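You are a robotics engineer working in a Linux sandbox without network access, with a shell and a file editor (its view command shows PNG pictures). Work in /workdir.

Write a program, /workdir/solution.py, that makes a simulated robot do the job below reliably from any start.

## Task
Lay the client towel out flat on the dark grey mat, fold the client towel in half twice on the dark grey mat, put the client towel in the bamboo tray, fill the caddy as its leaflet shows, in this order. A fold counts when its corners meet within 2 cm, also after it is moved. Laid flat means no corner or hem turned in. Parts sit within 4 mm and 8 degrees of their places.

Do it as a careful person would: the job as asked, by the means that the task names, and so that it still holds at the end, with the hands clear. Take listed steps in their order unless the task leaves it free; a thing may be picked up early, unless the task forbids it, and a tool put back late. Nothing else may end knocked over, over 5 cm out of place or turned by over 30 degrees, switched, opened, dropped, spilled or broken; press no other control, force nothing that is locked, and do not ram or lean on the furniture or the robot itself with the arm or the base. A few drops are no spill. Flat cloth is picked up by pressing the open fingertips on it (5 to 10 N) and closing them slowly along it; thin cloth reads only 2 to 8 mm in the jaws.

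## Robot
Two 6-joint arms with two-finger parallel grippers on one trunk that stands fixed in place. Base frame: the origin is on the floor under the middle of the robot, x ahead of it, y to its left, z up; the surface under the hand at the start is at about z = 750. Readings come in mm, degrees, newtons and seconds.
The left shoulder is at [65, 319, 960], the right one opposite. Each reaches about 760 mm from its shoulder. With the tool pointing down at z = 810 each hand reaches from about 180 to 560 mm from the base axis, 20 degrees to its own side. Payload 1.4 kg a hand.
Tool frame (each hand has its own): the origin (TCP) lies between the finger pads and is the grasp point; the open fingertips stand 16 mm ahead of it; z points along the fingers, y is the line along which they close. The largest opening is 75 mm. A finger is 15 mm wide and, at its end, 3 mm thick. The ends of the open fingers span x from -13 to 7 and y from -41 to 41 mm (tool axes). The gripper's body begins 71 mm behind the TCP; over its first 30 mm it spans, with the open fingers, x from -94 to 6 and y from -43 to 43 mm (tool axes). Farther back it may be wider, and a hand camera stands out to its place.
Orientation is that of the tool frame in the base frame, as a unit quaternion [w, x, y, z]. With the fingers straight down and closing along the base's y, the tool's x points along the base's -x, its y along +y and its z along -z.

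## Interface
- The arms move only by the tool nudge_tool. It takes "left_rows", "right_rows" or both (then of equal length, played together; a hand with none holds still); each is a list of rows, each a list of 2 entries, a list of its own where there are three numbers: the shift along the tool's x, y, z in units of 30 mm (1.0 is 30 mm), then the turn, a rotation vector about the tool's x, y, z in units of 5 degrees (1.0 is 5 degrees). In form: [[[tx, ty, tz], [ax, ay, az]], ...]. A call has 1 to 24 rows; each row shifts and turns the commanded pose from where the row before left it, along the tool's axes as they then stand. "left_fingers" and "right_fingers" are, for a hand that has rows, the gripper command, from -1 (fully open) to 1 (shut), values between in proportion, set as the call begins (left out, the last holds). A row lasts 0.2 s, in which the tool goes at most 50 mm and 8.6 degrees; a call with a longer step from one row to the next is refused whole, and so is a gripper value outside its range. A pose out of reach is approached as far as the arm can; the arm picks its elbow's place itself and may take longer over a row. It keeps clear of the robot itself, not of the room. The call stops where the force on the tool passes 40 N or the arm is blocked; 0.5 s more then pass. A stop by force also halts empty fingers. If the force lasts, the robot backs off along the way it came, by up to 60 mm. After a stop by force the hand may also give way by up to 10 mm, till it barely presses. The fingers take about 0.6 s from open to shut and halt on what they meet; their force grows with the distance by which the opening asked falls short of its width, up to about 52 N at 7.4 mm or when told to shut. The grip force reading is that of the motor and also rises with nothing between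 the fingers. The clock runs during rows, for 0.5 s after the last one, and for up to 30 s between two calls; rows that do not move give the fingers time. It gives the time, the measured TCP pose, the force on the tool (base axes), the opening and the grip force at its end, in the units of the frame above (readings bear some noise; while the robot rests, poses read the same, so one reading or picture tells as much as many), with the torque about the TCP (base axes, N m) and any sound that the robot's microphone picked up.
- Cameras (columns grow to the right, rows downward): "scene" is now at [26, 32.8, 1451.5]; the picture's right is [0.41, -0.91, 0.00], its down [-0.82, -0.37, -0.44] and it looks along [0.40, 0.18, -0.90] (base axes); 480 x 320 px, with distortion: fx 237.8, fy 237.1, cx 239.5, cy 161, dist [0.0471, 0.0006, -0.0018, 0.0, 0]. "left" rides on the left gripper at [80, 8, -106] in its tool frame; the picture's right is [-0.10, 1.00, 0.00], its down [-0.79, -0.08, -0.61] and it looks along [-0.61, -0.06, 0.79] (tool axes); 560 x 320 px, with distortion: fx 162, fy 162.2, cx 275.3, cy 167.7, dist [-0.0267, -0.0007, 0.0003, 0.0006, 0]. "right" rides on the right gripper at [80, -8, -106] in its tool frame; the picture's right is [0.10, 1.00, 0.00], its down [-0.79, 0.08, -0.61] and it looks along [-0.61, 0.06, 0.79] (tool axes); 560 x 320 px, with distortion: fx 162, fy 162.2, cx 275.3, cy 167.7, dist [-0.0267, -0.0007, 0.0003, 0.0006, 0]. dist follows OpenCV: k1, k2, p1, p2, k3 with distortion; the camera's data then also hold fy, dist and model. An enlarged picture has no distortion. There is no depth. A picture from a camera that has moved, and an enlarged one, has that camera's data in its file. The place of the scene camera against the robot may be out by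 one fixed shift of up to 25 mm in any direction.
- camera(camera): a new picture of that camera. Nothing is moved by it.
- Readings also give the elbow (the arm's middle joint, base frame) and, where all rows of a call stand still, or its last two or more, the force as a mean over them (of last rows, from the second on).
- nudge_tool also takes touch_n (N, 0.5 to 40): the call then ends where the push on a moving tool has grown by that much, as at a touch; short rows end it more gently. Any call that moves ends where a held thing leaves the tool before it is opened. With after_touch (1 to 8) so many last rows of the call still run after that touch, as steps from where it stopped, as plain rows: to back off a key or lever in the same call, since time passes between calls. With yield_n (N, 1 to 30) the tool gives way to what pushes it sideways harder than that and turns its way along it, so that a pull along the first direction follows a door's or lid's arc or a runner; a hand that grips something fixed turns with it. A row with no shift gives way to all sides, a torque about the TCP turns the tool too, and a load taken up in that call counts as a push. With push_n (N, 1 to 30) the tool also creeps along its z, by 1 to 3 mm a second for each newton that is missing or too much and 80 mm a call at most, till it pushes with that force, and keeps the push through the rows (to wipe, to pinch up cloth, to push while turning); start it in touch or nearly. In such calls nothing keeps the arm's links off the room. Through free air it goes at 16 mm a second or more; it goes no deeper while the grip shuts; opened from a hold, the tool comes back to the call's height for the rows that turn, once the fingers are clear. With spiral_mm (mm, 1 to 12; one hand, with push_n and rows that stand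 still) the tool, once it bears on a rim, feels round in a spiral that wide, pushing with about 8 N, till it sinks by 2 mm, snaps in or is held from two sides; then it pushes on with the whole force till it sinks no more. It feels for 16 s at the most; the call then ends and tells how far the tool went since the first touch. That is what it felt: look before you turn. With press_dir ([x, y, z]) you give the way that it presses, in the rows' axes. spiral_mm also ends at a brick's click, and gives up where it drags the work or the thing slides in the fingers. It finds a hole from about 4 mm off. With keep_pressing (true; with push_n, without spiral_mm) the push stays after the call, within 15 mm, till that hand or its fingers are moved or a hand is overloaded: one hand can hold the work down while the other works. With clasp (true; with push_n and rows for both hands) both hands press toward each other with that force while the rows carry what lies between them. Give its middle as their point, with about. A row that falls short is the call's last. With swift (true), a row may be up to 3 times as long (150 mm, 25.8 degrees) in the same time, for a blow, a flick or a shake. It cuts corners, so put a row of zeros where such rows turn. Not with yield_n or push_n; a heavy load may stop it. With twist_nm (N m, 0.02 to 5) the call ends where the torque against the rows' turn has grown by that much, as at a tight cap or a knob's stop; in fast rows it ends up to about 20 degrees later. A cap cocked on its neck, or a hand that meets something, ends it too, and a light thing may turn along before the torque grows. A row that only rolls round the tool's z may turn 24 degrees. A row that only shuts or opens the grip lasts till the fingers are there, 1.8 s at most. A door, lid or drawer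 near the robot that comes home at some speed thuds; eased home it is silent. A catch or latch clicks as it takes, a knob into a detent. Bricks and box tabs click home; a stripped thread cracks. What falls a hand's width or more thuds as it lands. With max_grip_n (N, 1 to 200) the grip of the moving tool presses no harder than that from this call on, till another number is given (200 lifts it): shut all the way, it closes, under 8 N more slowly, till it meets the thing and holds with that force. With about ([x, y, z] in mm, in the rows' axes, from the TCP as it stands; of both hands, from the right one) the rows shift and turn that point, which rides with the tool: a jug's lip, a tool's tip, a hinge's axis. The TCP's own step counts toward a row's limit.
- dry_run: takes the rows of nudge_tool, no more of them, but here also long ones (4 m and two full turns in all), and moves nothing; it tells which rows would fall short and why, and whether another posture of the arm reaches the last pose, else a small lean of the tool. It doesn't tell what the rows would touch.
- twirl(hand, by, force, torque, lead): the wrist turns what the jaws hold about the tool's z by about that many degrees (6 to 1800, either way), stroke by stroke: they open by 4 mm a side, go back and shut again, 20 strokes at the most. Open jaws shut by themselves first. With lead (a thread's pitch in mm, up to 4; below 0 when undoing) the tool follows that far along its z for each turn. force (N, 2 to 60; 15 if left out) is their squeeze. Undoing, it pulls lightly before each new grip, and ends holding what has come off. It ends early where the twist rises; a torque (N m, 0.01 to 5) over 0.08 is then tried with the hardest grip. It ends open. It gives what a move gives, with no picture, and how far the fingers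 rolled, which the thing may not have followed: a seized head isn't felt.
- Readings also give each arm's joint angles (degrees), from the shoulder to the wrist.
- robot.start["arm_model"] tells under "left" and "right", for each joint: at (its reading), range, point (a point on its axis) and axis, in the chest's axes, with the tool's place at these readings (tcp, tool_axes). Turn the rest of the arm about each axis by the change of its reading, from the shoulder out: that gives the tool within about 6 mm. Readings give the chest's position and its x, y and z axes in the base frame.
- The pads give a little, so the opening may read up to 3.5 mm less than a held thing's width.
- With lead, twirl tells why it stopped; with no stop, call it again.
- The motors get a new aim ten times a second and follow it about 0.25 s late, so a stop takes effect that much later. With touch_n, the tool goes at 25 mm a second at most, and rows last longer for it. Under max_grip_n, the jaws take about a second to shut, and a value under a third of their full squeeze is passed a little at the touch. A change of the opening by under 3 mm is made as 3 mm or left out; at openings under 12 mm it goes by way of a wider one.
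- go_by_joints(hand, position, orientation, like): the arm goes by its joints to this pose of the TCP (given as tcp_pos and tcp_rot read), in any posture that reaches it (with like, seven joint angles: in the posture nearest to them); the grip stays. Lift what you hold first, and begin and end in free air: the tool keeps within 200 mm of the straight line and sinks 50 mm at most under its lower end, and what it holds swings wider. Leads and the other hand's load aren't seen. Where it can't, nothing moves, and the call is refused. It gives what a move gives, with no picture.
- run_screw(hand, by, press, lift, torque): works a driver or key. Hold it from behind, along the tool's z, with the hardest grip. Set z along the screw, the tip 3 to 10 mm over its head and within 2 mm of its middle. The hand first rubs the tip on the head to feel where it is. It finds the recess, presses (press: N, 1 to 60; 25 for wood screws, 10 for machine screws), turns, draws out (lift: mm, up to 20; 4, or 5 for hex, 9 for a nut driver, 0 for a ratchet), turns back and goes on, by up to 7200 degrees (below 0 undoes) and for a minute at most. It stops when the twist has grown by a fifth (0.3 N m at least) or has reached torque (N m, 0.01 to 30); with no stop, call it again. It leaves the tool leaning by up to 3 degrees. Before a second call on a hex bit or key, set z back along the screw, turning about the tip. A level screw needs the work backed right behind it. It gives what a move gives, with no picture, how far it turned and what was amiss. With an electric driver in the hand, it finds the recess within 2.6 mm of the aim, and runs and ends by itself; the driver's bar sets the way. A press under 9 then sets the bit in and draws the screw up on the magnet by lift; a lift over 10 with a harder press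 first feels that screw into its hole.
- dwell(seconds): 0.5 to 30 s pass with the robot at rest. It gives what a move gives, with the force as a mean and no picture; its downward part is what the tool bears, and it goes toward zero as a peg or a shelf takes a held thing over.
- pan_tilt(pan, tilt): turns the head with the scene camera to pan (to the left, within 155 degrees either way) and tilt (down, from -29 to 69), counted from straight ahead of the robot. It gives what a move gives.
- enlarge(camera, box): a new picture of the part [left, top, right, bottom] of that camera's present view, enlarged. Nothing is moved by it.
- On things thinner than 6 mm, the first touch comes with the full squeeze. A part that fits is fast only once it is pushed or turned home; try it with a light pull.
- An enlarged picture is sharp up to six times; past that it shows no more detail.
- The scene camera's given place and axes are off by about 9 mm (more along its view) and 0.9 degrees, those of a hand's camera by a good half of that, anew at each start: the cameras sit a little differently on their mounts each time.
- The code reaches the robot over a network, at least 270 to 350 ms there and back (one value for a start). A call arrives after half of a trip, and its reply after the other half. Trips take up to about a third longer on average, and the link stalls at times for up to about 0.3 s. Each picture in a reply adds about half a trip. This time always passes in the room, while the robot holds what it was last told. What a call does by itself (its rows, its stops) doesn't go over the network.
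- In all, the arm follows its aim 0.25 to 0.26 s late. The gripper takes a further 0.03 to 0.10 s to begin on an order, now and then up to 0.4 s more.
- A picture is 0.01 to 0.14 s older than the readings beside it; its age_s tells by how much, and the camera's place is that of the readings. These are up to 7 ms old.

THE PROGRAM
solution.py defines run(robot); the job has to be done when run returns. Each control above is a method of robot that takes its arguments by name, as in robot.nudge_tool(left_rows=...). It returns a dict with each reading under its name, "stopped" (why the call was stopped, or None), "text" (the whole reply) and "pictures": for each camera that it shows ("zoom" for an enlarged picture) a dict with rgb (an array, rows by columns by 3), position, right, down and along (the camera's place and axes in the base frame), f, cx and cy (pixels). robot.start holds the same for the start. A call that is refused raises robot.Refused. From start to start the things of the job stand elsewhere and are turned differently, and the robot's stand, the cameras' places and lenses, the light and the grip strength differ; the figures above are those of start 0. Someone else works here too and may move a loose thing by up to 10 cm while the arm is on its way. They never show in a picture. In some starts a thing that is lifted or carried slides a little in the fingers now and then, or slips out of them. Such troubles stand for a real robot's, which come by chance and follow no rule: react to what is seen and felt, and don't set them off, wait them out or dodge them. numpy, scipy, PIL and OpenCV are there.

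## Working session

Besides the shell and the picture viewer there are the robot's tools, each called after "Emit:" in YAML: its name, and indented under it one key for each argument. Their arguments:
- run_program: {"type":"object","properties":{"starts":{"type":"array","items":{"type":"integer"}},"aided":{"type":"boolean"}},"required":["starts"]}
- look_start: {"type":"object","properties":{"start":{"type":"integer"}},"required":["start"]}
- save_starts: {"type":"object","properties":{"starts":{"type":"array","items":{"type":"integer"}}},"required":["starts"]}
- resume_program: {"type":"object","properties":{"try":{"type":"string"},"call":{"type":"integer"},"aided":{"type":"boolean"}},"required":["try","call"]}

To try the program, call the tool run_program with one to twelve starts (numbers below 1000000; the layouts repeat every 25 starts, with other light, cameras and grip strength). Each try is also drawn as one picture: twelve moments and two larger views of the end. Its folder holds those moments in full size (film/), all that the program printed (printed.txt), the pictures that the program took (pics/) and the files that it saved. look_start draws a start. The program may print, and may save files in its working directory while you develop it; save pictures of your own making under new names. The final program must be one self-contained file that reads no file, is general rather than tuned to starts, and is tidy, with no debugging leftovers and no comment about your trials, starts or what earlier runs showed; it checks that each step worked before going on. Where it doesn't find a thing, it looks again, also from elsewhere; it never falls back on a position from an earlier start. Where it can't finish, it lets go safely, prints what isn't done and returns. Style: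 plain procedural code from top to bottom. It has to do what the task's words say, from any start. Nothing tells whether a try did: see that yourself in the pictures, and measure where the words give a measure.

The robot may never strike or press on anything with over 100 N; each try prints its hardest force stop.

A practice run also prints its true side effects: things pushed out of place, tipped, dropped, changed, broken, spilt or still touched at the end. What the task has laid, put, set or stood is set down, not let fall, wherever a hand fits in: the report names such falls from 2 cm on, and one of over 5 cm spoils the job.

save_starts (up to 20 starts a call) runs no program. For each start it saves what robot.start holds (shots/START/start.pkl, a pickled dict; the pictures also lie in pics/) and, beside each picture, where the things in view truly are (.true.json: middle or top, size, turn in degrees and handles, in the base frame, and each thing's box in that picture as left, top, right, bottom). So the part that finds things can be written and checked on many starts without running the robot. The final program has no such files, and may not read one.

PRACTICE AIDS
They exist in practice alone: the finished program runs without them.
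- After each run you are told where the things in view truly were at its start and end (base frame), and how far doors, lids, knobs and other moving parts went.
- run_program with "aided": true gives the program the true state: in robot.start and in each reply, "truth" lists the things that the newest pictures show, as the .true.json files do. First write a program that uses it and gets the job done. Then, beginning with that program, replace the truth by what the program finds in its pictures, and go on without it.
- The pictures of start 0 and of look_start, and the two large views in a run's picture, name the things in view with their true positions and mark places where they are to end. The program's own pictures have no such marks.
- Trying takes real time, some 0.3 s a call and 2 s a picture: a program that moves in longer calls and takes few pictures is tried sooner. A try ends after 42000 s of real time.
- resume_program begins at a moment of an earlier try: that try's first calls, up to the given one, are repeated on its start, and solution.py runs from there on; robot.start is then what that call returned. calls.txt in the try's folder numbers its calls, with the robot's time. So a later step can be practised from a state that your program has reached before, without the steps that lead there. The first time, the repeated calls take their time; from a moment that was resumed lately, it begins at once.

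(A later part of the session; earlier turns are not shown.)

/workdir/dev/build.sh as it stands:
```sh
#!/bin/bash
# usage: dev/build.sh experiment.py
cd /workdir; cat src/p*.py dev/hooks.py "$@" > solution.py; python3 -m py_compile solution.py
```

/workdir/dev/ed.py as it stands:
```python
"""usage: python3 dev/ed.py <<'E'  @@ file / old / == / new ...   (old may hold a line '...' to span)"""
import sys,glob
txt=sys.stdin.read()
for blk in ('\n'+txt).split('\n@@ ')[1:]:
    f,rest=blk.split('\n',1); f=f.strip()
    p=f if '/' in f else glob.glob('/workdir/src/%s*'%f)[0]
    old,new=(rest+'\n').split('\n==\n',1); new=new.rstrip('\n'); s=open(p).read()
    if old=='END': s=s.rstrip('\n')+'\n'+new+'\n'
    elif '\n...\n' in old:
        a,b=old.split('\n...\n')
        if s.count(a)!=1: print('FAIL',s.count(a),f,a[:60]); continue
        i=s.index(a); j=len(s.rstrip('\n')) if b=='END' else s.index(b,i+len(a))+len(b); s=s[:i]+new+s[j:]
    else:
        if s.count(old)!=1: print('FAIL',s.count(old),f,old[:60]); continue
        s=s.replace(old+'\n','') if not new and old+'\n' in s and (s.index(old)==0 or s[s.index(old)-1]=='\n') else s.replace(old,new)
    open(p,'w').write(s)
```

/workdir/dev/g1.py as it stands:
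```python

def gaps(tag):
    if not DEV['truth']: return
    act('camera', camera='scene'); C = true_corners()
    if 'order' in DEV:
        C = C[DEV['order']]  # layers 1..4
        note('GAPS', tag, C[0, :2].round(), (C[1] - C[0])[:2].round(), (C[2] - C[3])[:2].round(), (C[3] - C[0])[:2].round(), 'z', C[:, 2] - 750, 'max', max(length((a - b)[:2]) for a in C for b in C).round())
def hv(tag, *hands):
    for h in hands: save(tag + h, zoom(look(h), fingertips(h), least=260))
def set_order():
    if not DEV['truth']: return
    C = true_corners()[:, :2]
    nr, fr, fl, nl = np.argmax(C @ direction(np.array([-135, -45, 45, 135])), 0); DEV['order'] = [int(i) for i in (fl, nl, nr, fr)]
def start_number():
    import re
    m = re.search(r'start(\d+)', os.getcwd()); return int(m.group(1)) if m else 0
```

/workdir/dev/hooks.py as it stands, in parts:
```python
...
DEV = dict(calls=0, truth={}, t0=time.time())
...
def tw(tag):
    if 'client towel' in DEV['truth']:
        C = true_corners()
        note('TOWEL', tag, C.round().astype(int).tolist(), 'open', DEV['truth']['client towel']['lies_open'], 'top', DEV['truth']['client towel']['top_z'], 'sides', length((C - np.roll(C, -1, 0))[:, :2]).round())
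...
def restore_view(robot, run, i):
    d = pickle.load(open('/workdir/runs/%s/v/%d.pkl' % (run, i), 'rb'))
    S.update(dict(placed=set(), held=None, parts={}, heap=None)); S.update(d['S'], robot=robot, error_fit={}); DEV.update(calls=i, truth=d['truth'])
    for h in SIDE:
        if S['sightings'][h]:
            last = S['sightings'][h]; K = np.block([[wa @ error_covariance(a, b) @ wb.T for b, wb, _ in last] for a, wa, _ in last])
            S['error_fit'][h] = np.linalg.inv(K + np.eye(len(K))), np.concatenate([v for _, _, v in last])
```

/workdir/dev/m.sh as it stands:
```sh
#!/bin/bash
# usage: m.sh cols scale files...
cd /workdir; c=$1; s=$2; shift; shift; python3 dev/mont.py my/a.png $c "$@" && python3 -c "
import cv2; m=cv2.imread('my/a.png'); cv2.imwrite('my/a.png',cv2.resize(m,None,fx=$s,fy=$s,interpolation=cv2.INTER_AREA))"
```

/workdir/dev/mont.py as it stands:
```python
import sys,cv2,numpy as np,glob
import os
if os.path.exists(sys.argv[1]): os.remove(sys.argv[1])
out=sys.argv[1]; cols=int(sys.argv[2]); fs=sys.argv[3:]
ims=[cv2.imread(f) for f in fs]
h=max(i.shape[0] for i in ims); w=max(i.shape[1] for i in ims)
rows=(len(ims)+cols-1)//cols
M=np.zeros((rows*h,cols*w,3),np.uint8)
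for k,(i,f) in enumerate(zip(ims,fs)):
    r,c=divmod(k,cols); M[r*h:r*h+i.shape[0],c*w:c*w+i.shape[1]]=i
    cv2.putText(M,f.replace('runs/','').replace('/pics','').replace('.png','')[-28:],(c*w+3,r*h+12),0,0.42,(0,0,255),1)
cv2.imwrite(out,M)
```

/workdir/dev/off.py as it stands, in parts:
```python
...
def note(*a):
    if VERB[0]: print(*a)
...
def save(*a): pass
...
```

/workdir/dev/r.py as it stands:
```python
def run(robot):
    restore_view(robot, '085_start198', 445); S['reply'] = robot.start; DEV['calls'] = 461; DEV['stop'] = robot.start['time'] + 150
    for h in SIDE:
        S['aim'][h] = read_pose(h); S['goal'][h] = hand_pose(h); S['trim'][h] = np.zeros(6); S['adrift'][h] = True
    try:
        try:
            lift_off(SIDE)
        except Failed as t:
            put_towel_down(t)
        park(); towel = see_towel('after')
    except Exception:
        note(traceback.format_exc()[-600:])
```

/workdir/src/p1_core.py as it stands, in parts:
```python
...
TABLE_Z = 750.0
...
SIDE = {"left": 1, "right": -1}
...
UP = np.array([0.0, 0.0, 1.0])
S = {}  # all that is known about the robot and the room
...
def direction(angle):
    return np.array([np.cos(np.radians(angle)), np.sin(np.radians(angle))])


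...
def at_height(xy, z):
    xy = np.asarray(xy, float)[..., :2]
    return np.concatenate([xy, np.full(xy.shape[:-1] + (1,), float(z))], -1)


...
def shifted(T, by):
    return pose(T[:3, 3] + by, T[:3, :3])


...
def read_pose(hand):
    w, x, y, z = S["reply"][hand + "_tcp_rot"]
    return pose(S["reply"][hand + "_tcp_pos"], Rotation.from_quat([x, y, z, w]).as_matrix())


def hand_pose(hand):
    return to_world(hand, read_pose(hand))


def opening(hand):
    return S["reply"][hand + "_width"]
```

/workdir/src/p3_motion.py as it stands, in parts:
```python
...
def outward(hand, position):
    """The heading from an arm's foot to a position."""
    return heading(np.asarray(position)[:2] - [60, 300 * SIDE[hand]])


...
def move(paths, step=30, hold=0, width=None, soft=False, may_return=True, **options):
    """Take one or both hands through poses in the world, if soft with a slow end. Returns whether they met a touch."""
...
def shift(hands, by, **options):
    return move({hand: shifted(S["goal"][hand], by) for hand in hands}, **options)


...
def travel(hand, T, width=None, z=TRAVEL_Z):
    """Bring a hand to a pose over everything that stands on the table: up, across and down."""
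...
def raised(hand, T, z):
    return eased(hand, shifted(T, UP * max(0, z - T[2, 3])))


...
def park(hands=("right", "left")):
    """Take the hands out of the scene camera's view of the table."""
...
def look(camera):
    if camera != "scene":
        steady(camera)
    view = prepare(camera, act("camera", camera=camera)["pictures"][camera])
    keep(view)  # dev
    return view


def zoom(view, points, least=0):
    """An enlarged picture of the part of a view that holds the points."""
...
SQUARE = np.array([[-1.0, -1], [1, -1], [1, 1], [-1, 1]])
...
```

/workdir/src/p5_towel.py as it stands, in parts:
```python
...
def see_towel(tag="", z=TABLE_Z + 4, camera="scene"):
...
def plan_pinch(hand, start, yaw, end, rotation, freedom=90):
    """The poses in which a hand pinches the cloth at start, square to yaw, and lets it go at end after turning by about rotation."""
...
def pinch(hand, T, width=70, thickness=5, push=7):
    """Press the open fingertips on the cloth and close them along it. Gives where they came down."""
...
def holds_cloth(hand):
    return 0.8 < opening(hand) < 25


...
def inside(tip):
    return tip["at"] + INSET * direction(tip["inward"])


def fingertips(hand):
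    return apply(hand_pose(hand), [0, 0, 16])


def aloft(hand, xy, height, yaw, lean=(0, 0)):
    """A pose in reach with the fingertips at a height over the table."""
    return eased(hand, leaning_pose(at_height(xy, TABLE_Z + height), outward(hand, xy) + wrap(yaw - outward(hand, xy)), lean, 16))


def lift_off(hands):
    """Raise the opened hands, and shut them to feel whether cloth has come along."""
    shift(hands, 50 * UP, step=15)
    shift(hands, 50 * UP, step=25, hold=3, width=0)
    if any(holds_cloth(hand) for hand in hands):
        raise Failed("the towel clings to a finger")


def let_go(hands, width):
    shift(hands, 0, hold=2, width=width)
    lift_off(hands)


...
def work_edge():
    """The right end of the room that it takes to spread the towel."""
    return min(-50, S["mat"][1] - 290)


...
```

```bash
cd /workdir; d=$(ls -d runs/* | tail -1); grep -v "locate\|swinging" $d/log.txt | cut -c1-170; cat my/k4.txt
```

```text
465|1061s TROUBLE the towel clings to a finger
470|1076s RUB left 0 6.0
472|1081s TEXT nudge_tool ['the left forearm leant on something, up to 8 N']
474|1086s SHORT ["left hand out of reach, approached as far as the arm can: row 4 (row 4: the arm would meet the robot's body; short by 7.0 mm and 0.0 degrees)"]
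475|1087s SHORT ["left hand out of reach, approached as far as the arm can: row 1 (row 1: the arm would meet the robot's body; short by 6.0 mm and 0.0 degrees)"]
476|1088s SHORT ["left hand out of reach, approached as far as the arm can: row 1 (row 1: the arm would meet the robot's body; short by 15.0 mm and 0.0 degrees)"]
477|1089s SHORT ["left hand out of reach, approached as far as the arm can: row 1 (row 1: the arm would meet the robot's body; short by 12.0 mm and 0.0 degrees)"]
478|1090s SHORT ["left hand out of reach, approached as far as the arm can: row 1 (row 1: the arm would meet the robot's body; short by 12.0 mm and 0.0 degrees)"]
479|1091s SHORT ["left hand out of reach, approached as far as the arm can: row 1 (row 1: the arm would meet the robot's body; short by 12.0 mm and 0.0 degrees)"]
480|1092s SHORT ["left hand out of reach, approached as far as the arm can: row 1 (row 1: the arm would meet the robot's body; short by 12.0 mm and 0.0 degrees)"]
481|1094s SHORT ["left hand out of reach, approached as far as the arm can: row 1 (row 1: the arm would meet the robot's body; short by 12.0 mm and 0.0 degrees)"]
482|1095s SHORT ["left hand out of reach, approached as far as the arm can: row 1 (row 1: the arm would meet the robot's body; short by 12.0 mm and 0.0 degrees)"]
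483|1096s SHORT ["left hand out of reach, approached as far as the arm can: row 1 (row 1: the arm would meet the robot's body; short by 12.0 mm and 0.0 degrees)"]
484|1097s SHORT ["left hand out of reach, approached as far as the arm can: row 1 (row 1: the arm would meet the robot's body; short by 12.0 mm and 0.0 degrees)"]
485|1098s SHORT ["left hand out of reach, approached as far as the arm can: row 1 (row 1: the arm would meet the robot's body; short by 12.0 mm and 0.0 degrees)"]
486|1099s SHORT ["left hand out of reach, approached as far as the arm can: row 1 (row 1: the arm would meet the robot's body; short by 12.0 mm and 0.0 degrees)"]
487|1100s SHORT ["left hand out of reach, approached as far as the arm can: row 1 (row 1: the arm would meet the robot's body; short by 12.0 mm and 0.0 degrees)"]
488|1101s SHORT ["left hand out of reach, approached as far as the arm can: row 1 (row 1: the arm would meet the robot's body; short by 12.0 mm and 0.0 degrees)"]
489|1103s SHORT ["left hand out of reach, approached as far as the arm can: row 1 (row 1: the arm would meet the robot's body; short by 12.0 mm and 0.0 degrees)"]
490|1104s SHORT ["left hand out of reach, approached as far as the arm can: row 1 (row 1: the arm would meet the robot's body; short by 12.0 mm and 0.0 degrees)"]
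491|1105s SHORT ["left hand out of reach, approached as far as the arm can: row 1 (row 1: the arm would meet the robot's body; short by 12.0 mm and 0.0 degrees)"]
492|1106s SHORT ["left hand out of reach, approached as far as the arm can: row 1 (row 1: the arm would meet the robot's body; short by 12.0 mm and 0.0 degrees)"]
493|1107s SHORT ["left hand out of reach, approached as far as the arm can: row 1 (row 1: the arm would meet the robot's body; short by 12.0 mm and 0.0 degrees)"]
494|1108s SHORT ["left hand out of reach, approached as far as the arm can: row 1 (row 1: the arm would meet the robot's body; short by 12.0 mm and 0.0 degrees)"]
495|1109s SHORT ["left hand out of reach, approached as far as the arm can: row 1 (row 1: the arm would meet the robot's body; short by 12.0 mm and 0.0 degrees)"]
496|1110s SHORT ["left hand out of reach, approached as far as the arm can: row 1 (row 1: the arm would meet the robot's body; short by 12.0 mm and 0.0 degrees)"]
497|1112s SHORT ["left hand out of reach, approached as far as the arm can: row 1 (row 1: the arm would meet the robot's body; short by 12.0 mm and 0.0 degrees)"]
498|1112s SHORT ["left hand out of reach, approached as far as the arm can: row 1 (row 1: the arm would meet the robot's body; short by 12.0 mm and 0.0 degrees)"]
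499|1114s SHORT ["left hand out of reach, approached as far as the arm can: row 1 (row 1: the arm would meet the robot's body; short by 12.0 mm and 0.0 degrees)"]
500|1115s SHORT ["left hand out of reach, approached as far as the arm can: row 1 (row 1: the arm would meet the robot's body; short by 12.0 mm and 0.0 degrees)"]
501|1116s SHORT ["left hand out of reach, approached as far as the arm can: row 1 (row 1: the arm would meet the robot's body; short by 12.0 mm and 0.0 degrees)"]
502|1117s SHORT ["left hand out of reach, approached as far as the arm can: row 1 (row 1: the arm would meet the robot's body; short by 12.0 mm and 0.0 degrees)"]
503|1118s SHORT ["left hand out of reach, approached as far as the arm can: row 1 (row 1: the arm would meet the robot's body; short by 12.0 mm and 0.0 degrees)"]
506|1123s TEXT nudge_tool ['the left forearm leant on something, up to 9 N']
506|1123s SHORT ['left hand out of reach, approached as far as the arm can: row 3 (row 3: the arm would meet the other arm; short by 5.0 mm and 0.0 degrees)']
507|1124s TEXT nudge_tool ['the left forearm leant on something, up to 9 N']
507|1124s RUB left 1 5.6
508|1126s TEXT nudge_tool ['the left forearm leant on something, up to 9 N']
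508|1126s SHORT ['left hand out of reach, approached as far as the arm can: row 2 (row 2: the arm would meet the other arm; short by 11.0 mm and 0.0 degrees)']
509|1127s TEXT nudge_tool ['the left forearm leant on something, up to 9 N']
511|1131s TEXT nudge_tool ['the left forearm leant on something, up to 8 N']
511|1131s SHORT ['left hand out of reach, approached as far as the arm can: row 3 (row 3: the arm would meet the other arm; short by 4.0 mm and 0.0 degrees)']
512|1132s TEXT nudge_tool ['the left forearm leant on something, up to 9 N']
520|1148s TOWEL after [[328, 441, 753], [67, 596, 748], [66, 600, 966], [189, 461, 760]] open 0.33 top 991.0 sides [304.   4. 185. 141.]
520|1148s SEEN 0.28 [([156, 513], 106), ([205, 410], 102), ([327, 442], 96), ([198, 679], 129), ([147, 679], 99)]
195 13
```

View /workdir/my/a.png

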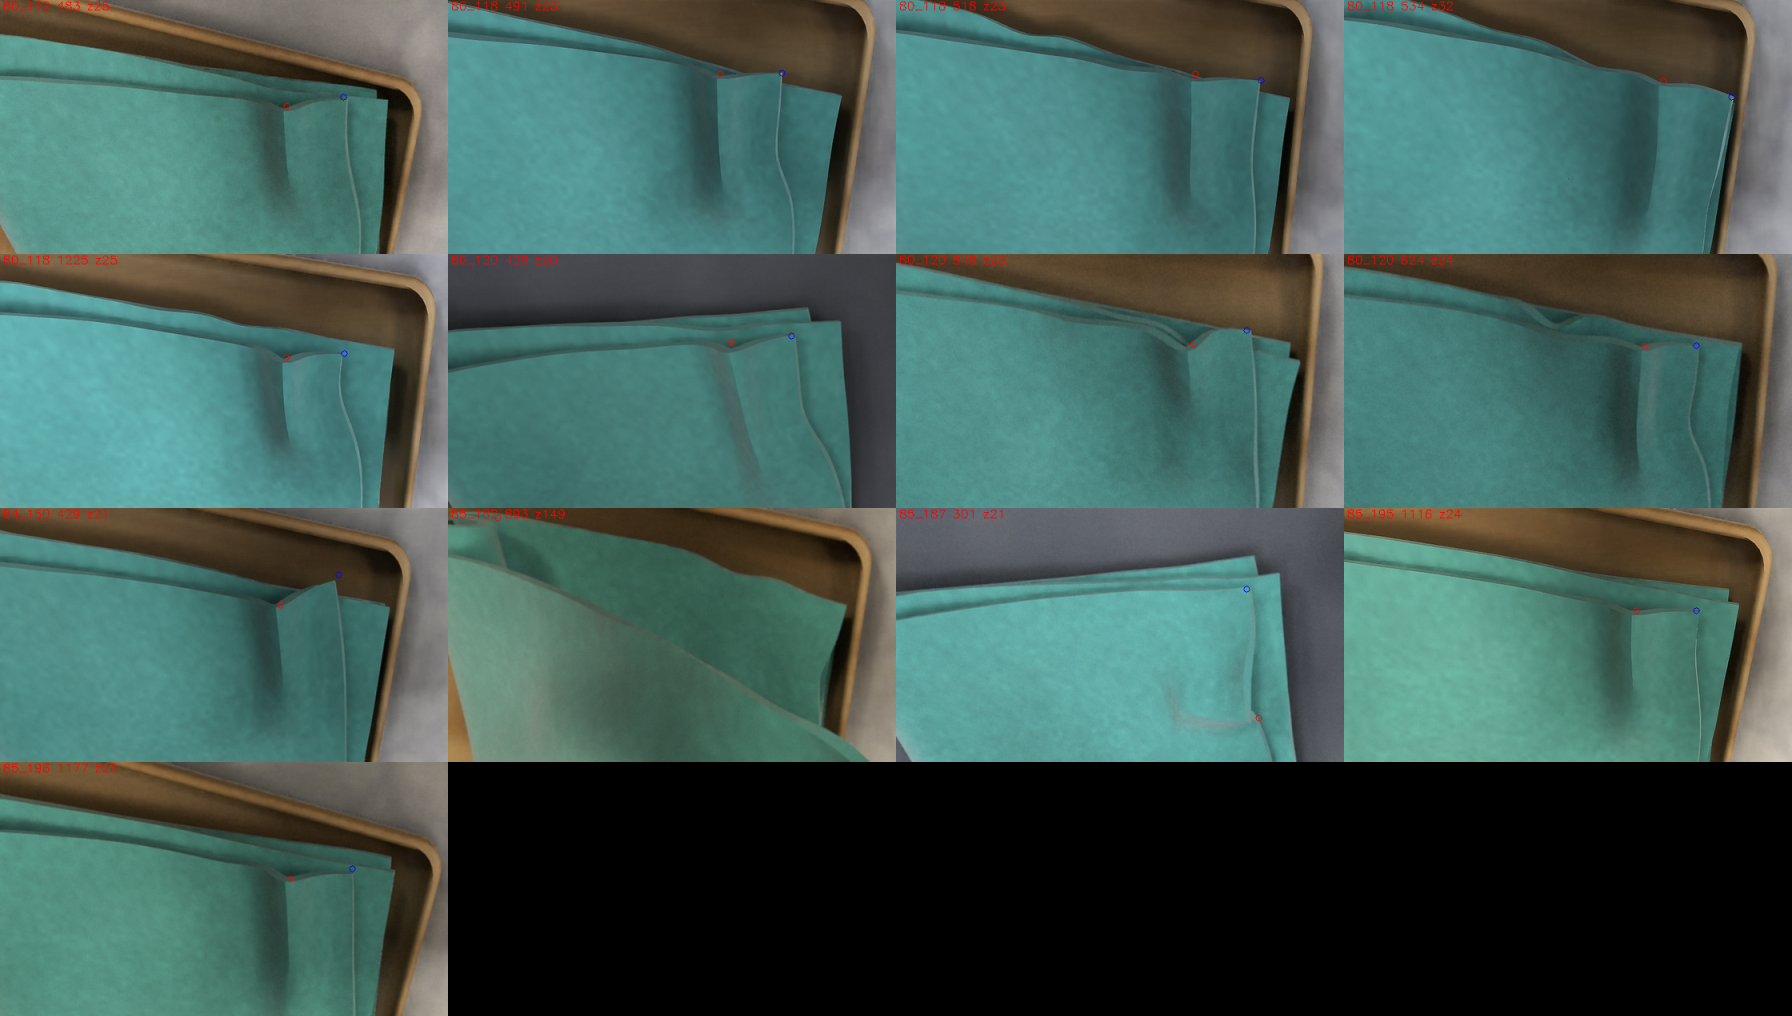

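```bash
cd /workdir && d=runs/091_start198; tail -n +462 $d/calls.txt | head -16 | tr '\n' ';'; python3 -c "
import cv2; m=cv2.imread('$d/film.png'); cv2.imwrite('my/a.png', m[:600])"
```

```text
462 1050.8 s nudge_tool;463 1052.9 s nudge_tool;464 1058.7 s nudge_tool;465 1061.4 s nudge_tool;466 1063.1 s nudge_tool;467 1065.5 s nudge_tool;468 1067.7 s nudge_tool;469 1068.8 s nudge_tool;470 1075.6 s nudge_tool;471 1076.7 s go_by_joints;472 1081.0 s nudge_tool;473 1084.2 s nudge_tool;474 1085.9 s nudge_tool;475 1087.0 s nudge_tool;476 1088.1 s nudge_tool;477 1089.2 s nudge_tool;
```

View /workdir/my/a.png

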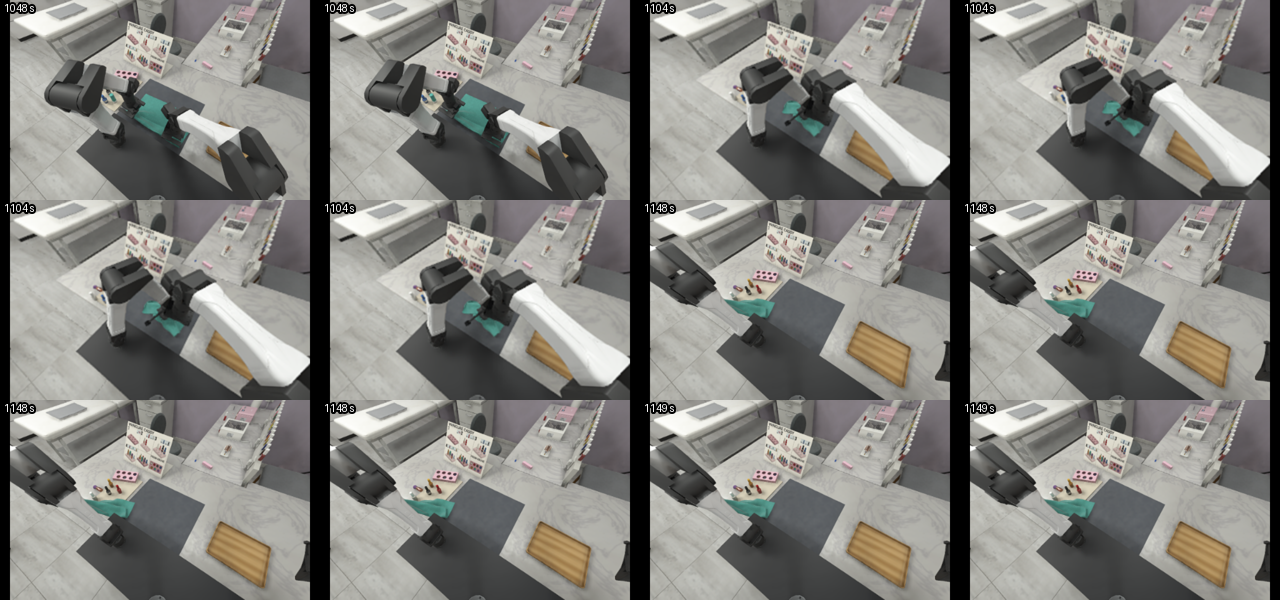

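```bash
cd /workdir && grep -l "leant on" runs/0[6-8]*/log.txt | tr '\n' ' '; grep -h "leant on" runs/08[045]*/log.txt | cut -c1-150 | head; python3 dev/ed.py <<'E'
@@ p5
def rub_off(hand):
...
            let_go([hand], 60)
==
def rub_off():
    """For as long as cloth clings to a hand, rub its fingertips on the mat, shut and opening."""
    for attempt in range(24):
        with suppress(Failed):
            shift(SIDE, 0, hold=5, width=0)
            park([hand for hand in ("right", "left") if not holds_cloth(hand)])
            hand = max(SIDE, key=holds_cloth)
            if not holds_cloth(hand):
                return
            note("RUB", hand, attempt, opening(hand))  # dev
            spot = (330, work_edge() + 230 + 130 * SIDE[hand])
            travel(hand, aloft(hand, spot, 45, outward(hand, spot), 15 * direction(137 * attempt)))
            shift([hand], -60 * UP, step=4, touch_n=12)
            T = S["goal"][hand]
            for width in (0, 20, 60):
                move({hand: [shifted(T, at_height(14 * corner, 0)) for corner in SQUARE]}, step=12, width=width,
                     push_n=14, press_dir=(-T[2, :3]).tolist())
            lift_off([hand])
@@ p5
    for hand in SIDE:
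        rub_off(hand)
==
    rub_off()
E
dev/build.sh dev/g1.py dev/r.py
```

```text
runs/076_start25/log.txt 
```

Emit:
resume_program:
  try: "085_start198"
  call: 461
  aided: true

```text
start 198: the program ran to its end; ended at 1200 s after 57 calls; force stops 0; side effects: towel tray was pushed out of place; client towel is still touched; picture: runs/092_start198/film.png
truly, at the start (base frame, mm): client towel middle [359.0, 190.0, 778.0], its own corners [[267.0, 140.0, 753.0], [380.0, 215.0, 753.0], [505.0, 236.0, 753.0], [258.0, 163.0, 779.0]], 20% lying open; dark grey mat top [380.0, 250.0, 750.0], turned -90.0 degrees; bamboo tray top [393.0, -78.0, 754.0], turned -76.0 degrees; manicure caddy middle [475.0, 649.0, 770.0], turned -68.0 degrees; base coat bottle middle [195.0, 683.0, 797.0], turned -110.0 degrees; cherry polish bottle middle [332.0, 583.0, 797.0], turned 133.0 degrees; top coat bottle middle [281.0, 637.0, 797.0], turned -89.0 degrees; nail prep bottle middle [218.0, 604.0, 797.0], turned -74.0 degrees; small oil bottle middle [342.0, 674.0, 797.0], turned 118.0 degrees; hand cream tube middle [252.0, 554.0, 800.0], turned 67.0 degrees; nail dusting brush middle [268.0, 745.0, 765.0], turned -177.0 degrees; bamboo tray middle [393.0, -78.0, 760.0], turned -76.0 degrees; caddy board middle [350.0, 605.0, 754.0], turned -89.0 degrees
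truly, at the end (base frame, mm): client towel middle [352.0, 213.0, 761.0], its own corners [[405.0, 30.0, 753.0], [339.0, 383.0, 773.0], [291.0, 285.0, 755.0], [277.0, 88.0, 758.0]], 38% lying open; dark grey mat top [380.0, 250.0, 750.0], turned -90.0 degrees; bamboo tray top [383.0, -233.0, 754.0], turned -2.0 degrees; manicure caddy middle [475.0, 649.0, 770.0], turned -68.0 degrees; base coat bottle middle [195.0, 683.0, 797.0], turned -110.0 degrees; cherry polish bottle middle [332.0, 583.0, 797.0], turned 133.0 degrees; top coat bottle middle [281.0, 637.0, 797.0], turned -89.0 degrees; nail prep bottle middle [218.0, 604.0, 797.0], turned -74.0 degrees; small oil bottle middle [342.0, 674.0, 797.0], turned 118.0 degrees; hand cream tube middle [252.0, 554.0, 800.0], turned 67.0 degrees; nail dusting brush middle [268.0, 745.0, 765.0], turned -177.0 degrees; bamboo tray middle [383.0, -233.0, 760.0], turned -2.0 degrees; caddy board middle [350.0, 605.0, 754.0], turned -89.0 degrees
Trouble: the towel clings to a finger
```

```bash
cd /workdir; d=$(ls -d runs/* | tail -1); grep -v "locate\|swinging" $d/log.txt | cut -c1-170 | head -40
```

```text
465|1061s TROUBLE the towel clings to a finger
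472|1081s RUB left 0 6.4
481|1105s RUB left 1 5.2
491|1130s RUB left 2 4.4
501|1156s RUB left 3 4.4
511|1180s RUB left 4 13.6
518|1200s ^^^^^^^^^^^^^^^^^^^^^^^^^^^^^^^^^^^^^^^^^^^^^^^^^^^^^^^^
         push_n=14, press_dir=(-T[2, :3]).tolist())
         ^^^^^^^^^^^^^^^^^^^^^^^^^^^^^^^^^^^^^^^^^^
  File "solution.py", line 649, in move
    reply = act("nudge_tool", **arguments)
  File "solution.py", line 568, in act
    record(control, arguments, reply)  # dev
    ~~~~~~^^^^^^^^^^^^^^^^^^^^^^^^^^^
  File "solution.py", line 2169, in record
    if S['reply']['time'] > DEV.get('stop', 1e9): raise RuntimeError('time is up')
                                                  ^^^^^^^^^^^^^^^^^^^^^^^^^^^^^^^^
RuntimeError: time is up
```

```bash
cd /workdir && cat > dev/r.py <<'E'
def run(robot):
    restore_view(robot, '085_start198', 445); S['reply'] = robot.start; DEV['calls'] = 461; DEV['stop'] = robot.start['time'] + 130
    for h in SIDE:
        S['aim'][h] = read_pose(h); S['goal'][h] = hand_pose(h); S['trim'][h] = np.zeros(6); S['adrift'][h] = True
    try:
        with suppress(Failed): lift_off(SIDE)
        hand, other = 'left', 'right'
        foot, way, yaw = np.array([310, work_edge() + 80]), direction(75 * SIDE[hand]), 10 * SIDE[hand]
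        park([other])
        path = [aloft(hand, foot + far * way, height, yaw) for far, height in ((0, 300), (0, 480), (40, 340), (250, 170))]
        move({hand: [raised(hand, S["goal"][hand], TABLE_Z + 200)] + path}, step=20, hold=2)
        tip = min(see_towel("tail")["tips"], key=lambda tip: tip["at"] @ way)
        pinch(other, plan_pinch(other, inside(tip), tip["inward"], inside(tip), 0)[0])
        anchor = foot - [0, 120 * SIDE[hand]]
        move({other: aloft(other, anchor, 160, 60 * SIDE[hand]), hand: aloft(hand, anchor + [0, 330], 130, 20)}, step=15)
        def rep(tag):
            save(tag, zoom(look('left'), fingertips('left'), least=120)); tw(tag)
            note(tag, str(S["reply"]["stopped"])[:80], S["reply"][hand + "_ft_force"], fingertips(hand) - fingertips(other), opening(other))
        move({hand: aloft(hand, anchor + [70, 390], 130, 140)}, width=75, step=10); rep('p')
        for k in range(8):
            with suppress(Failed): shift([hand], [4, 22, 0], step=10)
            rep('q%d' % k)
            if S['reply']['stopped']: break
    except Exception:
        note(traceback.format_exc()[-600:])
E
dev/build.sh dev/g1.py dev/r.py
```

```text
(no output)
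```

Emit:
resume_program:
  try: "085_start198"
  call: 461
  aided: true

```text
start 198: the program ran to its end; ended at 1131 s after 48 calls; force stops 0; side effects: towel tray was pushed out of place; client towel is still touched; picture: runs/093_start198/film.png
truly, at the start (base frame, mm): client towel middle [359.0, 190.0, 778.0], its own corners [[267.0, 140.0, 753.0], [380.0, 215.0, 753.0], [505.0, 236.0, 753.0], [258.0, 163.0, 779.0]], 20% lying open; dark grey mat top [380.0, 250.0, 750.0], turned -90.0 degrees; bamboo tray top [393.0, -78.0, 754.0], turned -76.0 degrees; manicure caddy middle [475.0, 649.0, 770.0], turned -68.0 degrees; base coat bottle middle [195.0, 683.0, 797.0], turned -110.0 degrees; cherry polish bottle middle [332.0, 583.0, 797.0], turned 133.0 degrees; top coat bottle middle [281.0, 637.0, 797.0], turned -89.0 degrees; nail prep bottle middle [218.0, 604.0, 797.0], turned -74.0 degrees; small oil bottle middle [342.0, 674.0, 797.0], turned 118.0 degrees; hand cream tube middle [252.0, 554.0, 800.0], turned 67.0 degrees; nail dusting brush middle [268.0, 745.0, 765.0], turned -177.0 degrees; bamboo tray middle [393.0, -78.0, 760.0], turned -76.0 degrees; caddy board middle [350.0, 605.0, 754.0], turned -89.0 degrees
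truly, at the end (base frame, mm): client towel middle [365.0, 183.0, 869.0], its own corners [[349.0, -38.0, 856.0], [363.0, 281.0, 753.0], [381.0, 445.0, 851.0], [361.0, 66.0, 796.0]], 18% lying open; bamboo tray top [383.0, -233.0, 754.0], turned -2.0 degrees; manicure caddy middle [475.0, 649.0, 770.0], turned -68.0 degrees; base coat bottle middle [195.0, 683.0, 797.0], turned -110.0 degrees; cherry polish bottle middle [332.0, 583.0, 797.0], turned 133.0 degrees; top coat bottle middle [281.0, 637.0, 797.0], turned -89.0 degrees; nail prep bottle middle [218.0, 604.0, 797.0], turned -74.0 degrees; small oil bottle middle [342.0, 674.0, 797.0], turned 118.0 degrees; hand cream tube middle [252.0, 554.0, 800.0], turned 67.0 degrees; caddy board middle [350.0, 605.0, 754.0], turned -89.0 degrees; bamboo tray middle [383.0, -233.0, 760.0], turned -2.0 degrees; caddy leaflet middle [724.0, 614.0, 883.0], turned -93.0 degrees
```

```bash
cd /workdir; d=$(ls -d runs/* | tail -1); grep -v "locate\|swinging" $d/log.txt | cut -c1-170; dev/m.sh 3 0.6 $d/s_*_[pqy]*.png
```

```text
470|1072s TOWEL tail [[341, 75, 753], [372, 174, 774], [355, 260, 920], [398, 189, 752]] open 0.31 top 952.0 sides [104.  88.  84. 127.]
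470|1072s SEEN 0.41 [([329, 54], 128), ([404, 24], 129), ([541, 340], 76), ([480, 373], 59), ([321, 211], 121)]
481|1100s pinch right [401.1  43.8 766. ] [99.2  0.   0. ] [-1.   0.8 17.8] [ 1.1  0.7 10. ] shut [ 0.7 -0.9  4.3] w 7.2
485|1109s TOWEL p [[342, -78, 854], [280, 192, 755], [366, 274, 891], [350, 5, 779]] open 0.21 top 920.0 sides [277. 120. 270.  83.]
485|1109s p None [2.1, -4.9, -0.5] [ 42.1 354.1 -19.4] 7.2
488|1111s TOWEL q0 [[345, -68, 853], [288, 200, 755], [371, 289, 891], [355, 21, 782]] open 0.21 top 920.0 sides [274. 122. 268.  90.]
488|1111s q0 None [-5.0, -9.6, -1.0] [ 42.3 360.9 -18.5] 7.2
491|1114s TOWEL q1 [[346, -59, 853], [291, 207, 755], [370, 304, 891], [355, 34, 784]] open 0.21 top 920.0 sides [272. 125. 270.  94.]
491|1114s q1 None [-4.4, -11.7, -0.8] [ 37.7 369.2 -18. ] 7.2
494|1116s TOWEL q2 [[347, -51, 855], [292, 219, 754], [371, 318, 893], [358, 46, 788]] open 0.21 top 919.0 sides [275. 127. 272.  99.]
494|1116s q2 None [-5.1, -14.2, -0.1] [ 35.3 376.5 -17.3] 7.2
497|1119s TOWEL q3 [[334, -47, 856], [295, 233, 754], [372, 333, 895], [364, 59, 792]] open 0.21 top 918.0 sides [282. 127. 274. 111.]
497|1119s q3 None [-5.7, -16.7, 0.4] [ 32.9 384.4 -16.2] 7.2
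500|1122s TOWEL q4 [[322, -63, 854], [353, 262, 753], [386, 415, 852], [351, 36, 783]] open 0.17 top 916.0 sides [326. 157. 381. 103.]
500|1122s q4 None [-4.0, -12.6, -0.2] [ 49.3 431.9 -19.4] 7.2
503|1124s TOWEL q5 [[327, -53, 855], [352, 267, 753], [387, 427, 852], [356, 49, 786]] open 0.18 top 917.0 sides [321. 164. 379. 107.]
503|1124s q5 None [-5.1, -15.3, -1.1] [ 45.5 437.1 -18. ] 7.2
506|1127s TOWEL q6 [[333, -43, 856], [359, 279, 753], [387, 439, 851], [360, 61, 791]] open 0.19 top 919.0 sides [324. 162. 379. 108.]
506|1127s q6 None [-6.2, -17.7, -0.6] [ 41.3 442.6 -17.1] 7.2
509|1130s TOWEL q7 [[347, -31, 856], [367, 287, 753], [387, 451, 851], [361, 72, 796]] open 0.18 top 922.0 sides [319. 165. 380. 105.]
509|1130s q7 None [-5.9, -20.3, -0.8] [ 37.7 448.9 -16.5] 7.2
```

View /workdir/my/a.png

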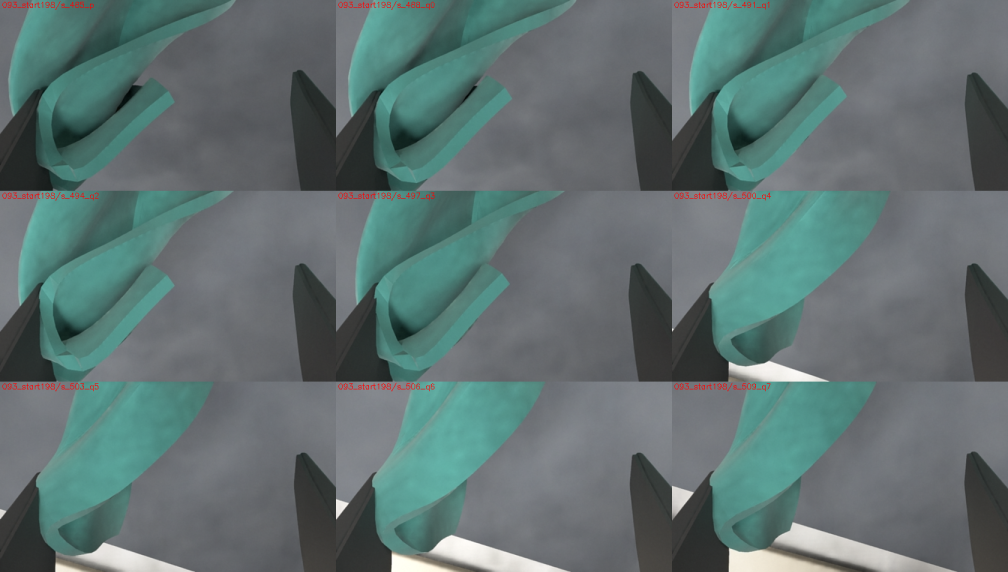

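```bash
cd /workdir && python3 dev/ed.py <<'E'
@@ dev/r.py
        for k in range(8):
            with suppress(Failed): shift([hand], [4, 22, 0], step=10)
==
        for k in range(9):
            with suppress(Failed): shift([other], [-8, -45, 0], step=10)
E
dev/build.sh dev/g1.py dev/r.py
```

```text
(no output)
```

Emit:
resume_program:
  try: "085_start198"
  call: 461
  aided: true

```text
start 198: the program ran to its end; ended at 1122 s after 40 calls; force stops 0; side effects: towel tray was pushed out of place; client towel is still touched; picture: runs/094_start198/film.png
truly, at the start (base frame, mm): client towel middle [359.0, 190.0, 778.0], its own corners [[267.0, 140.0, 753.0], [380.0, 215.0, 753.0], [505.0, 236.0, 753.0], [258.0, 163.0, 779.0]], 20% lying open; dark grey mat top [380.0, 250.0, 750.0], turned -90.0 degrees; bamboo tray top [393.0, -78.0, 754.0], turned -76.0 degrees; manicure caddy middle [475.0, 649.0, 770.0], turned -68.0 degrees; base coat bottle middle [195.0, 683.0, 797.0], turned -110.0 degrees; cherry polish bottle middle [332.0, 583.0, 797.0], turned 133.0 degrees; top coat bottle middle [281.0, 637.0, 797.0], turned -89.0 degrees; nail prep bottle middle [218.0, 604.0, 797.0], turned -74.0 degrees; small oil bottle middle [342.0, 674.0, 797.0], turned 118.0 degrees; hand cream tube middle [252.0, 554.0, 800.0], turned 67.0 degrees; nail dusting brush middle [268.0, 745.0, 765.0], turned -177.0 degrees; bamboo tray middle [393.0, -78.0, 760.0], turned -76.0 degrees; caddy board middle [350.0, 605.0, 754.0], turned -89.0 degrees
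truly, at the end (base frame, mm): client towel middle [334.0, -17.0, 885.0], its own corners [[290.0, -254.0, 859.0], [329.0, 69.0, 779.0], [356.0, 239.0, 871.0], [337.0, -101.0, 774.0]], 19% lying open; dark grey mat top [380.0, 250.0, 750.0], turned -90.0 degrees; bamboo tray top [383.0, -233.0, 754.0], turned -2.0 degrees; manicure caddy middle [475.0, 649.0, 770.0], turned -68.0 degrees; base coat bottle middle [195.0, 683.0, 797.0], turned -110.0 degrees; cherry polish bottle middle [332.0, 583.0, 797.0], turned 133.0 degrees; top coat bottle middle [281.0, 637.0, 797.0], turned -89.0 degrees; nail prep bottle middle [218.0, 604.0, 797.0], turned -74.0 degrees; small oil bottle middle [342.0, 674.0, 797.0], turned 118.0 degrees; hand cream tube middle [252.0, 554.0, 800.0], turned 67.0 degrees; bamboo tray middle [383.0, -233.0, 760.0], turned -2.0 degrees; caddy board middle [350.0, 605.0, 754.0], turned -89.0 degrees
```

```bash
cd /workdir; d=$(ls -d runs/* | tail -1); grep -v "locate\|swinging" $d/log.txt | tail -n +4| cut -c1-150; dev/m.sh 5 0.4 $d/s_*_[pqy]*.png
```

```text
483|1103s TOWEL p [[304, -69, 856], [286, 234, 755], [368, 338, 870], [344, -18, 753]] open 0.24 top 916.0 sides [303. 133. 357.  64.]
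483|1103s p None [1.1, -1.5, -1.0] [ 59.5 378.4 -20. ] 5.6
486|1106s TOWEL q0 [[302, -97, 858], [303, 212, 753], [369, 328, 865], [333, -18, 753]] open 0.22 top 918.0 sides [309. 133. 348.  85.]
486|1106s q0 None [1.1, -4.2, -0.3] [ 62.4 405.3 -18.9] 5.6
489|1109s TOWEL q1 [[301, -122, 858], [315, 186, 753], [370, 315, 861], [336, -32, 762]] open 0.21 top 920.0 sides [308. 140. 349.  96.]
489|1109s q1 None [1.2, -8.4, 0.1] [ 56.9 424.2 -14.8] 5.6
492|1112s TOWEL q2 [[304, -146, 861], [326, 147, 753], [370, 297, 860], [337, -50, 771]] open 0.19 top 926.0 sides [293. 156. 349. 101.]
492|1112s q2 None [0.7, -14.2, -0.2] [ 50.  439.4 -10.9] 5.6
495|1115s TOWEL q3 [[307, -179, 860], [338, 105, 768], [367, 283, 860], [335, -65, 775]] open 0.18 top 922.0 sides [285. 181. 350. 117.]
495|1115s q3 None [0.8, -17.8, 0.7] [ 49.3 460.9  -6.8] 5.2
498|1118s TOWEL q4 [[311, -207, 865], [338, 82, 784], [366, 266, 863], [334, -88, 790]] open 0.18 top 921.0 sides [290. 187. 356. 121.]
498|1118s q4 None [0.0, -26.3, 0.0] [ 49.7 480.6  -1.9] 5.2
499|1121s STOP stopped in row 5 (right hand): the arm was blocked; the commanded pose is now the measured one
501|1121s TOWEL q5 [[284, -246, 860], [336, 75, 779], [360, 245, 871], [332, -94, 773]] open 0.19 top 929.0 sides [325. 172. 341. 159.]
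501|1121s q5 stopped in row 5 (right hand): the arm was blocked; the commanded pose is now th [-1.1, -9.7, 0.1] [ 45.9 463.7   4.9] 4.0
```

View /workdir/my/a.png

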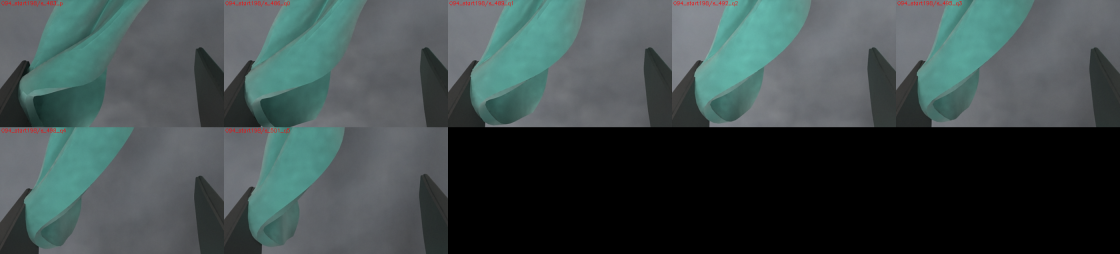

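```bash
cd /workdir && cat > dev/h1.py <<'E'
import glob,re,numpy as np
W=[]
for f in sorted(glob.glob('runs/0[0-8]*/log.txt')):
    if f[5:8]>'085': continue
    last=[]
    for l in open(f):
        m=re.search(r'^(\d+)\|.* pinch (\w+) .* w ([\d.]+)',l)
        if m: last.append((m.group(1),m.group(2),float(m.group(3)))); W.append(float(m.group(3)))
        m=re.search(r'^(\d+)\|.*TOWEL (state|fold\d|bad|tray|after) .* top ([\d.]+)',l)
        if m and float(m.group(3))>835: print(f[5:-8],m.group(1),m.group(2),m.group(3),last[-2:])
        m=re.search(r'^(\d+)\|.*GAPS (left|right) .* z \[(.*?)\]',l)
        if m and max(map(float,m.group(3).split()))>60: print(f[5:-8],m.group(1),'gaps',m.group(3),last[-3:])
print(len(W),np.histogram(W,[0,.8,2,4,6,8,10,12,14,16,20,80]))
E
python3 dev/h1.py; awk -F'|' '$1>=855 && $1<=935' runs/085_start182/log.txt | grep -v "locate\|swing\|wedge" | cut -c1-170 | head -24
```

```text
014_start12 62 state 849.0 []
014_start19 61 state 848.0 []
014_start20 46 state 847.0 []
014_start22 62 state 842.0 []
014_start7 62 state 847.0 []
024_start12 175 state 849.0 []
024_start16 79 state 849.0 []
024_start20 81 state 847.0 []
024_start7 83 state 847.0 []
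024_start9 76 state 845.0 []
028_start1 63 state 850.0 []
028_start10 59 state 839.0 []
028_start14 61 state 843.0 []
028_start15 58 state 845.0 []
028_start18 60 state 840.0 []
028_start21 60 state 842.0 []
028_start23 62 state 849.0 []
028_start24 60 state 845.0 []
028_start3 65 state 847.0 []
028_start4 60 state 846.0 []
028_start5 74 state 853.0 []
028_start6 61 state 843.0 []
039_start0 134 state 840.0 []
039_start1 115 state 850.0 []
039_start10 82 state 839.0 []
039_start14 154 state 843.0 []
039_start2 142 state 845.0 []
039_start3 135 state 847.0 []
039_start4 226 state 846.0 []
039_start5 85 state 853.0 []
039_start6 82 state 843.0 []
039_start7 78 state 847.0 []
039_start9 80 state 845.0 []
064_start0 137 state 840.0 []
064_start1 118 state 850.0 []
064_start10 83 state 839.0 []
064_start14 159 state 843.0 []
064_start16 83 state 849.0 []
064_start2 139 state 845.0 []
064_start4 162 state 846.0 []
064_start5 85 state 853.0 []
064_start6 80 state 843.0 []
064_start9 80 state 845.0 []
076_start25 260 state 840.0 []
076_start26 112 state 850.0 []
076_start27 156 state 845.0 []
076_start28 136 state 847.0 []
076_start29 163 state 846.0 []
076_start30 82 state 853.0 []
076_start31 83 state 843.0 []
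076_start33 126 state 843.0 []
076_start34 78 state 845.0 []
076_start35 79 state 839.0 []
076_start41 90 state 849.0 []
080_start107 88 state 847.0 []
080_start112 219 state 849.0 []
080_start113 128 state 849.0 []
080_start114 153 state 843.0 []
080_start115 88 state 845.0 []
080_start117 86 state 848.0 []
080_start118 129 state 840.0 []
080_start119 90 state 848.0 []
080_start120 84 state 847.0 []
080_start121 81 state 842.0 []
080_start122 151 state 842.0 []
080_start123 89 state 849.0 []
084_start150 149 state 840.0 []
084_start151 135 state 850.0 []
084_start152 209 state 845.0 []
084_start153 137 state 847.0 []
084_start154 168 state 846.0 []
084_start156 91 state 843.0 []
084_start158 132 state 843.0 []
084_start159 86 state 845.0 []
084_start160 88 state 839.0 []
084_start161 914 state 837.0 [('866', 'right', 3.2), ('901', 'left', 8.2)]
084_start166 91 state 849.0 []
084_start174 89 state 845.0 []
085_start180 91 state 853.0 []
085_start182 91 state 847.0 []
085_start182 894 gaps   7.  12.  18. 149. [('844', 'right', 3.6), ('865', 'right', 1.7), ('880', 'right', 3.4)]
085_start182 897 bad 987.0 [('865', 'right', 1.7), ('880', 'right', 3.4)]
085_start187 90 state 849.0 []
085_start188 136 state 849.0 []
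085_start189 138 state 843.0 []
085_start190 88 state 845.0 []
085_start192 89 state 848.0 []
085_start193 139 state 840.0 []
085_start194 90 state 848.0 []
085_start195 87 state 847.0 []
085_start196 91 state 842.0 []
085_start198 87 state 849.0 []
2010 (array([ 85,  23, 599, 827, 308, 134,  12,   9,   6,   5,   2]), array([ 0. ,  0.8,  2. ,  4. ,  6. ,  8. , 10. , 12. , 14. , 16. , 20. ,
       80. ]))
857|1813s CORNERS right 857 [284.8 -76.3] [-14.3  -9.5] [-13.5  -8.9] [-14.3  -9.5] [ 6.4 -2.1] gap 21.97
858|1813s GAPS right [283. -89.] [-6.  2.] [-17.  -7.] [3. 9.] z [ 7. 12. 18. 28.] max 18.0
865|1827s pinch right [ 310.8 -109.3  766. ] [0. 0. 0.] [-0.1 -0.  39.6] [ 0.6 -0.5 38.6] shut [-0.4 -0.3 28.4] w 1.7
880|1854s pinch right [ 312.1 -113.   766. ] [0. 0. 0.] [-4.1 -1.5 34.6] [-5.7 -2.  33.6] shut [-6.1 -2.2 28.5] w 3.4
893|1870s CORNERS right 893 [ 260.8 -221.2] [ 19.6 130.9] [ 21.5 133. ] [ 20.6 132.6] gap 134.76
894|1870s GAPS right [288. -92.] [-4.  0.] [ -8. -16.] [-1. 20.] z [  7.  12.  18. 149.] max 20.0
894|1870s TROUBLE the towel's corners are 134 mm apart
897|1874s TOWEL bad [[171, -254, 763], [275, -137, 763], [280, -137, 757], [286, -341, 987]] open 0.32 top 987.0 sides [157.   5. 204. 144.]
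897|1874s SEEN 0.44 [([358, -519], 117), ([419, -519], 48), ([423, -167], 95), ([278, -139], 98), ([173, -256], 87)]
903|1889s pinch right [ 292.8 -197.4  766. ] [-0.  0.  0.] [-3.8 -0.9 22. ] [-4.  -0.6 21.7] shut [-4.8 -2.  20.4] w 4.2
912|1914s again tray [ 351.7 -232.3   86.8] [ 350.  -225.    86.8] 0.78
916|1920s TOWEL state [[331, 38, 760], [352, 12, 752], [304, -54, 753], [382, 185, 757]] open 0.26 top 817.0 sides [ 33.  82. 251. 156.]
916|1920s SEEN 0.27 [([304, -53], 93), ([439, -19], 97), ([473, 69], 131), ([440, 203], 95), ([385, 186], 134), ([299, 114], 105), ([292, -2], 115)]
916|1920s FLAT? [304.  -53.3 439.2 -19.3 440.  203.4 300.  114.6] [139.4 222.7 165.8 168. ] [True, True, True, True] 33.21 77.28
916|1920s hems []
924|1945s pinch left [431.8 185.2 766. ] [-114.5    0.     0. ] [-0.4 -0.3  2.7] [-0.7  0.1  1.5] shut [ 3.7 -1.   1.2] w 5.9
930|1962s TOWEL tail [[523, 334, 767], [329, 76, 757], [459, 134, 761], [493, 291, 968]] open 0.27 top 1018.0 sides [323. 142. 161.  52.]
930|1962s SEEN 0.45 [([329, 77], 100), ([719, 336], 120), ([710, 408], 83), ([298, 171], 112)]
```

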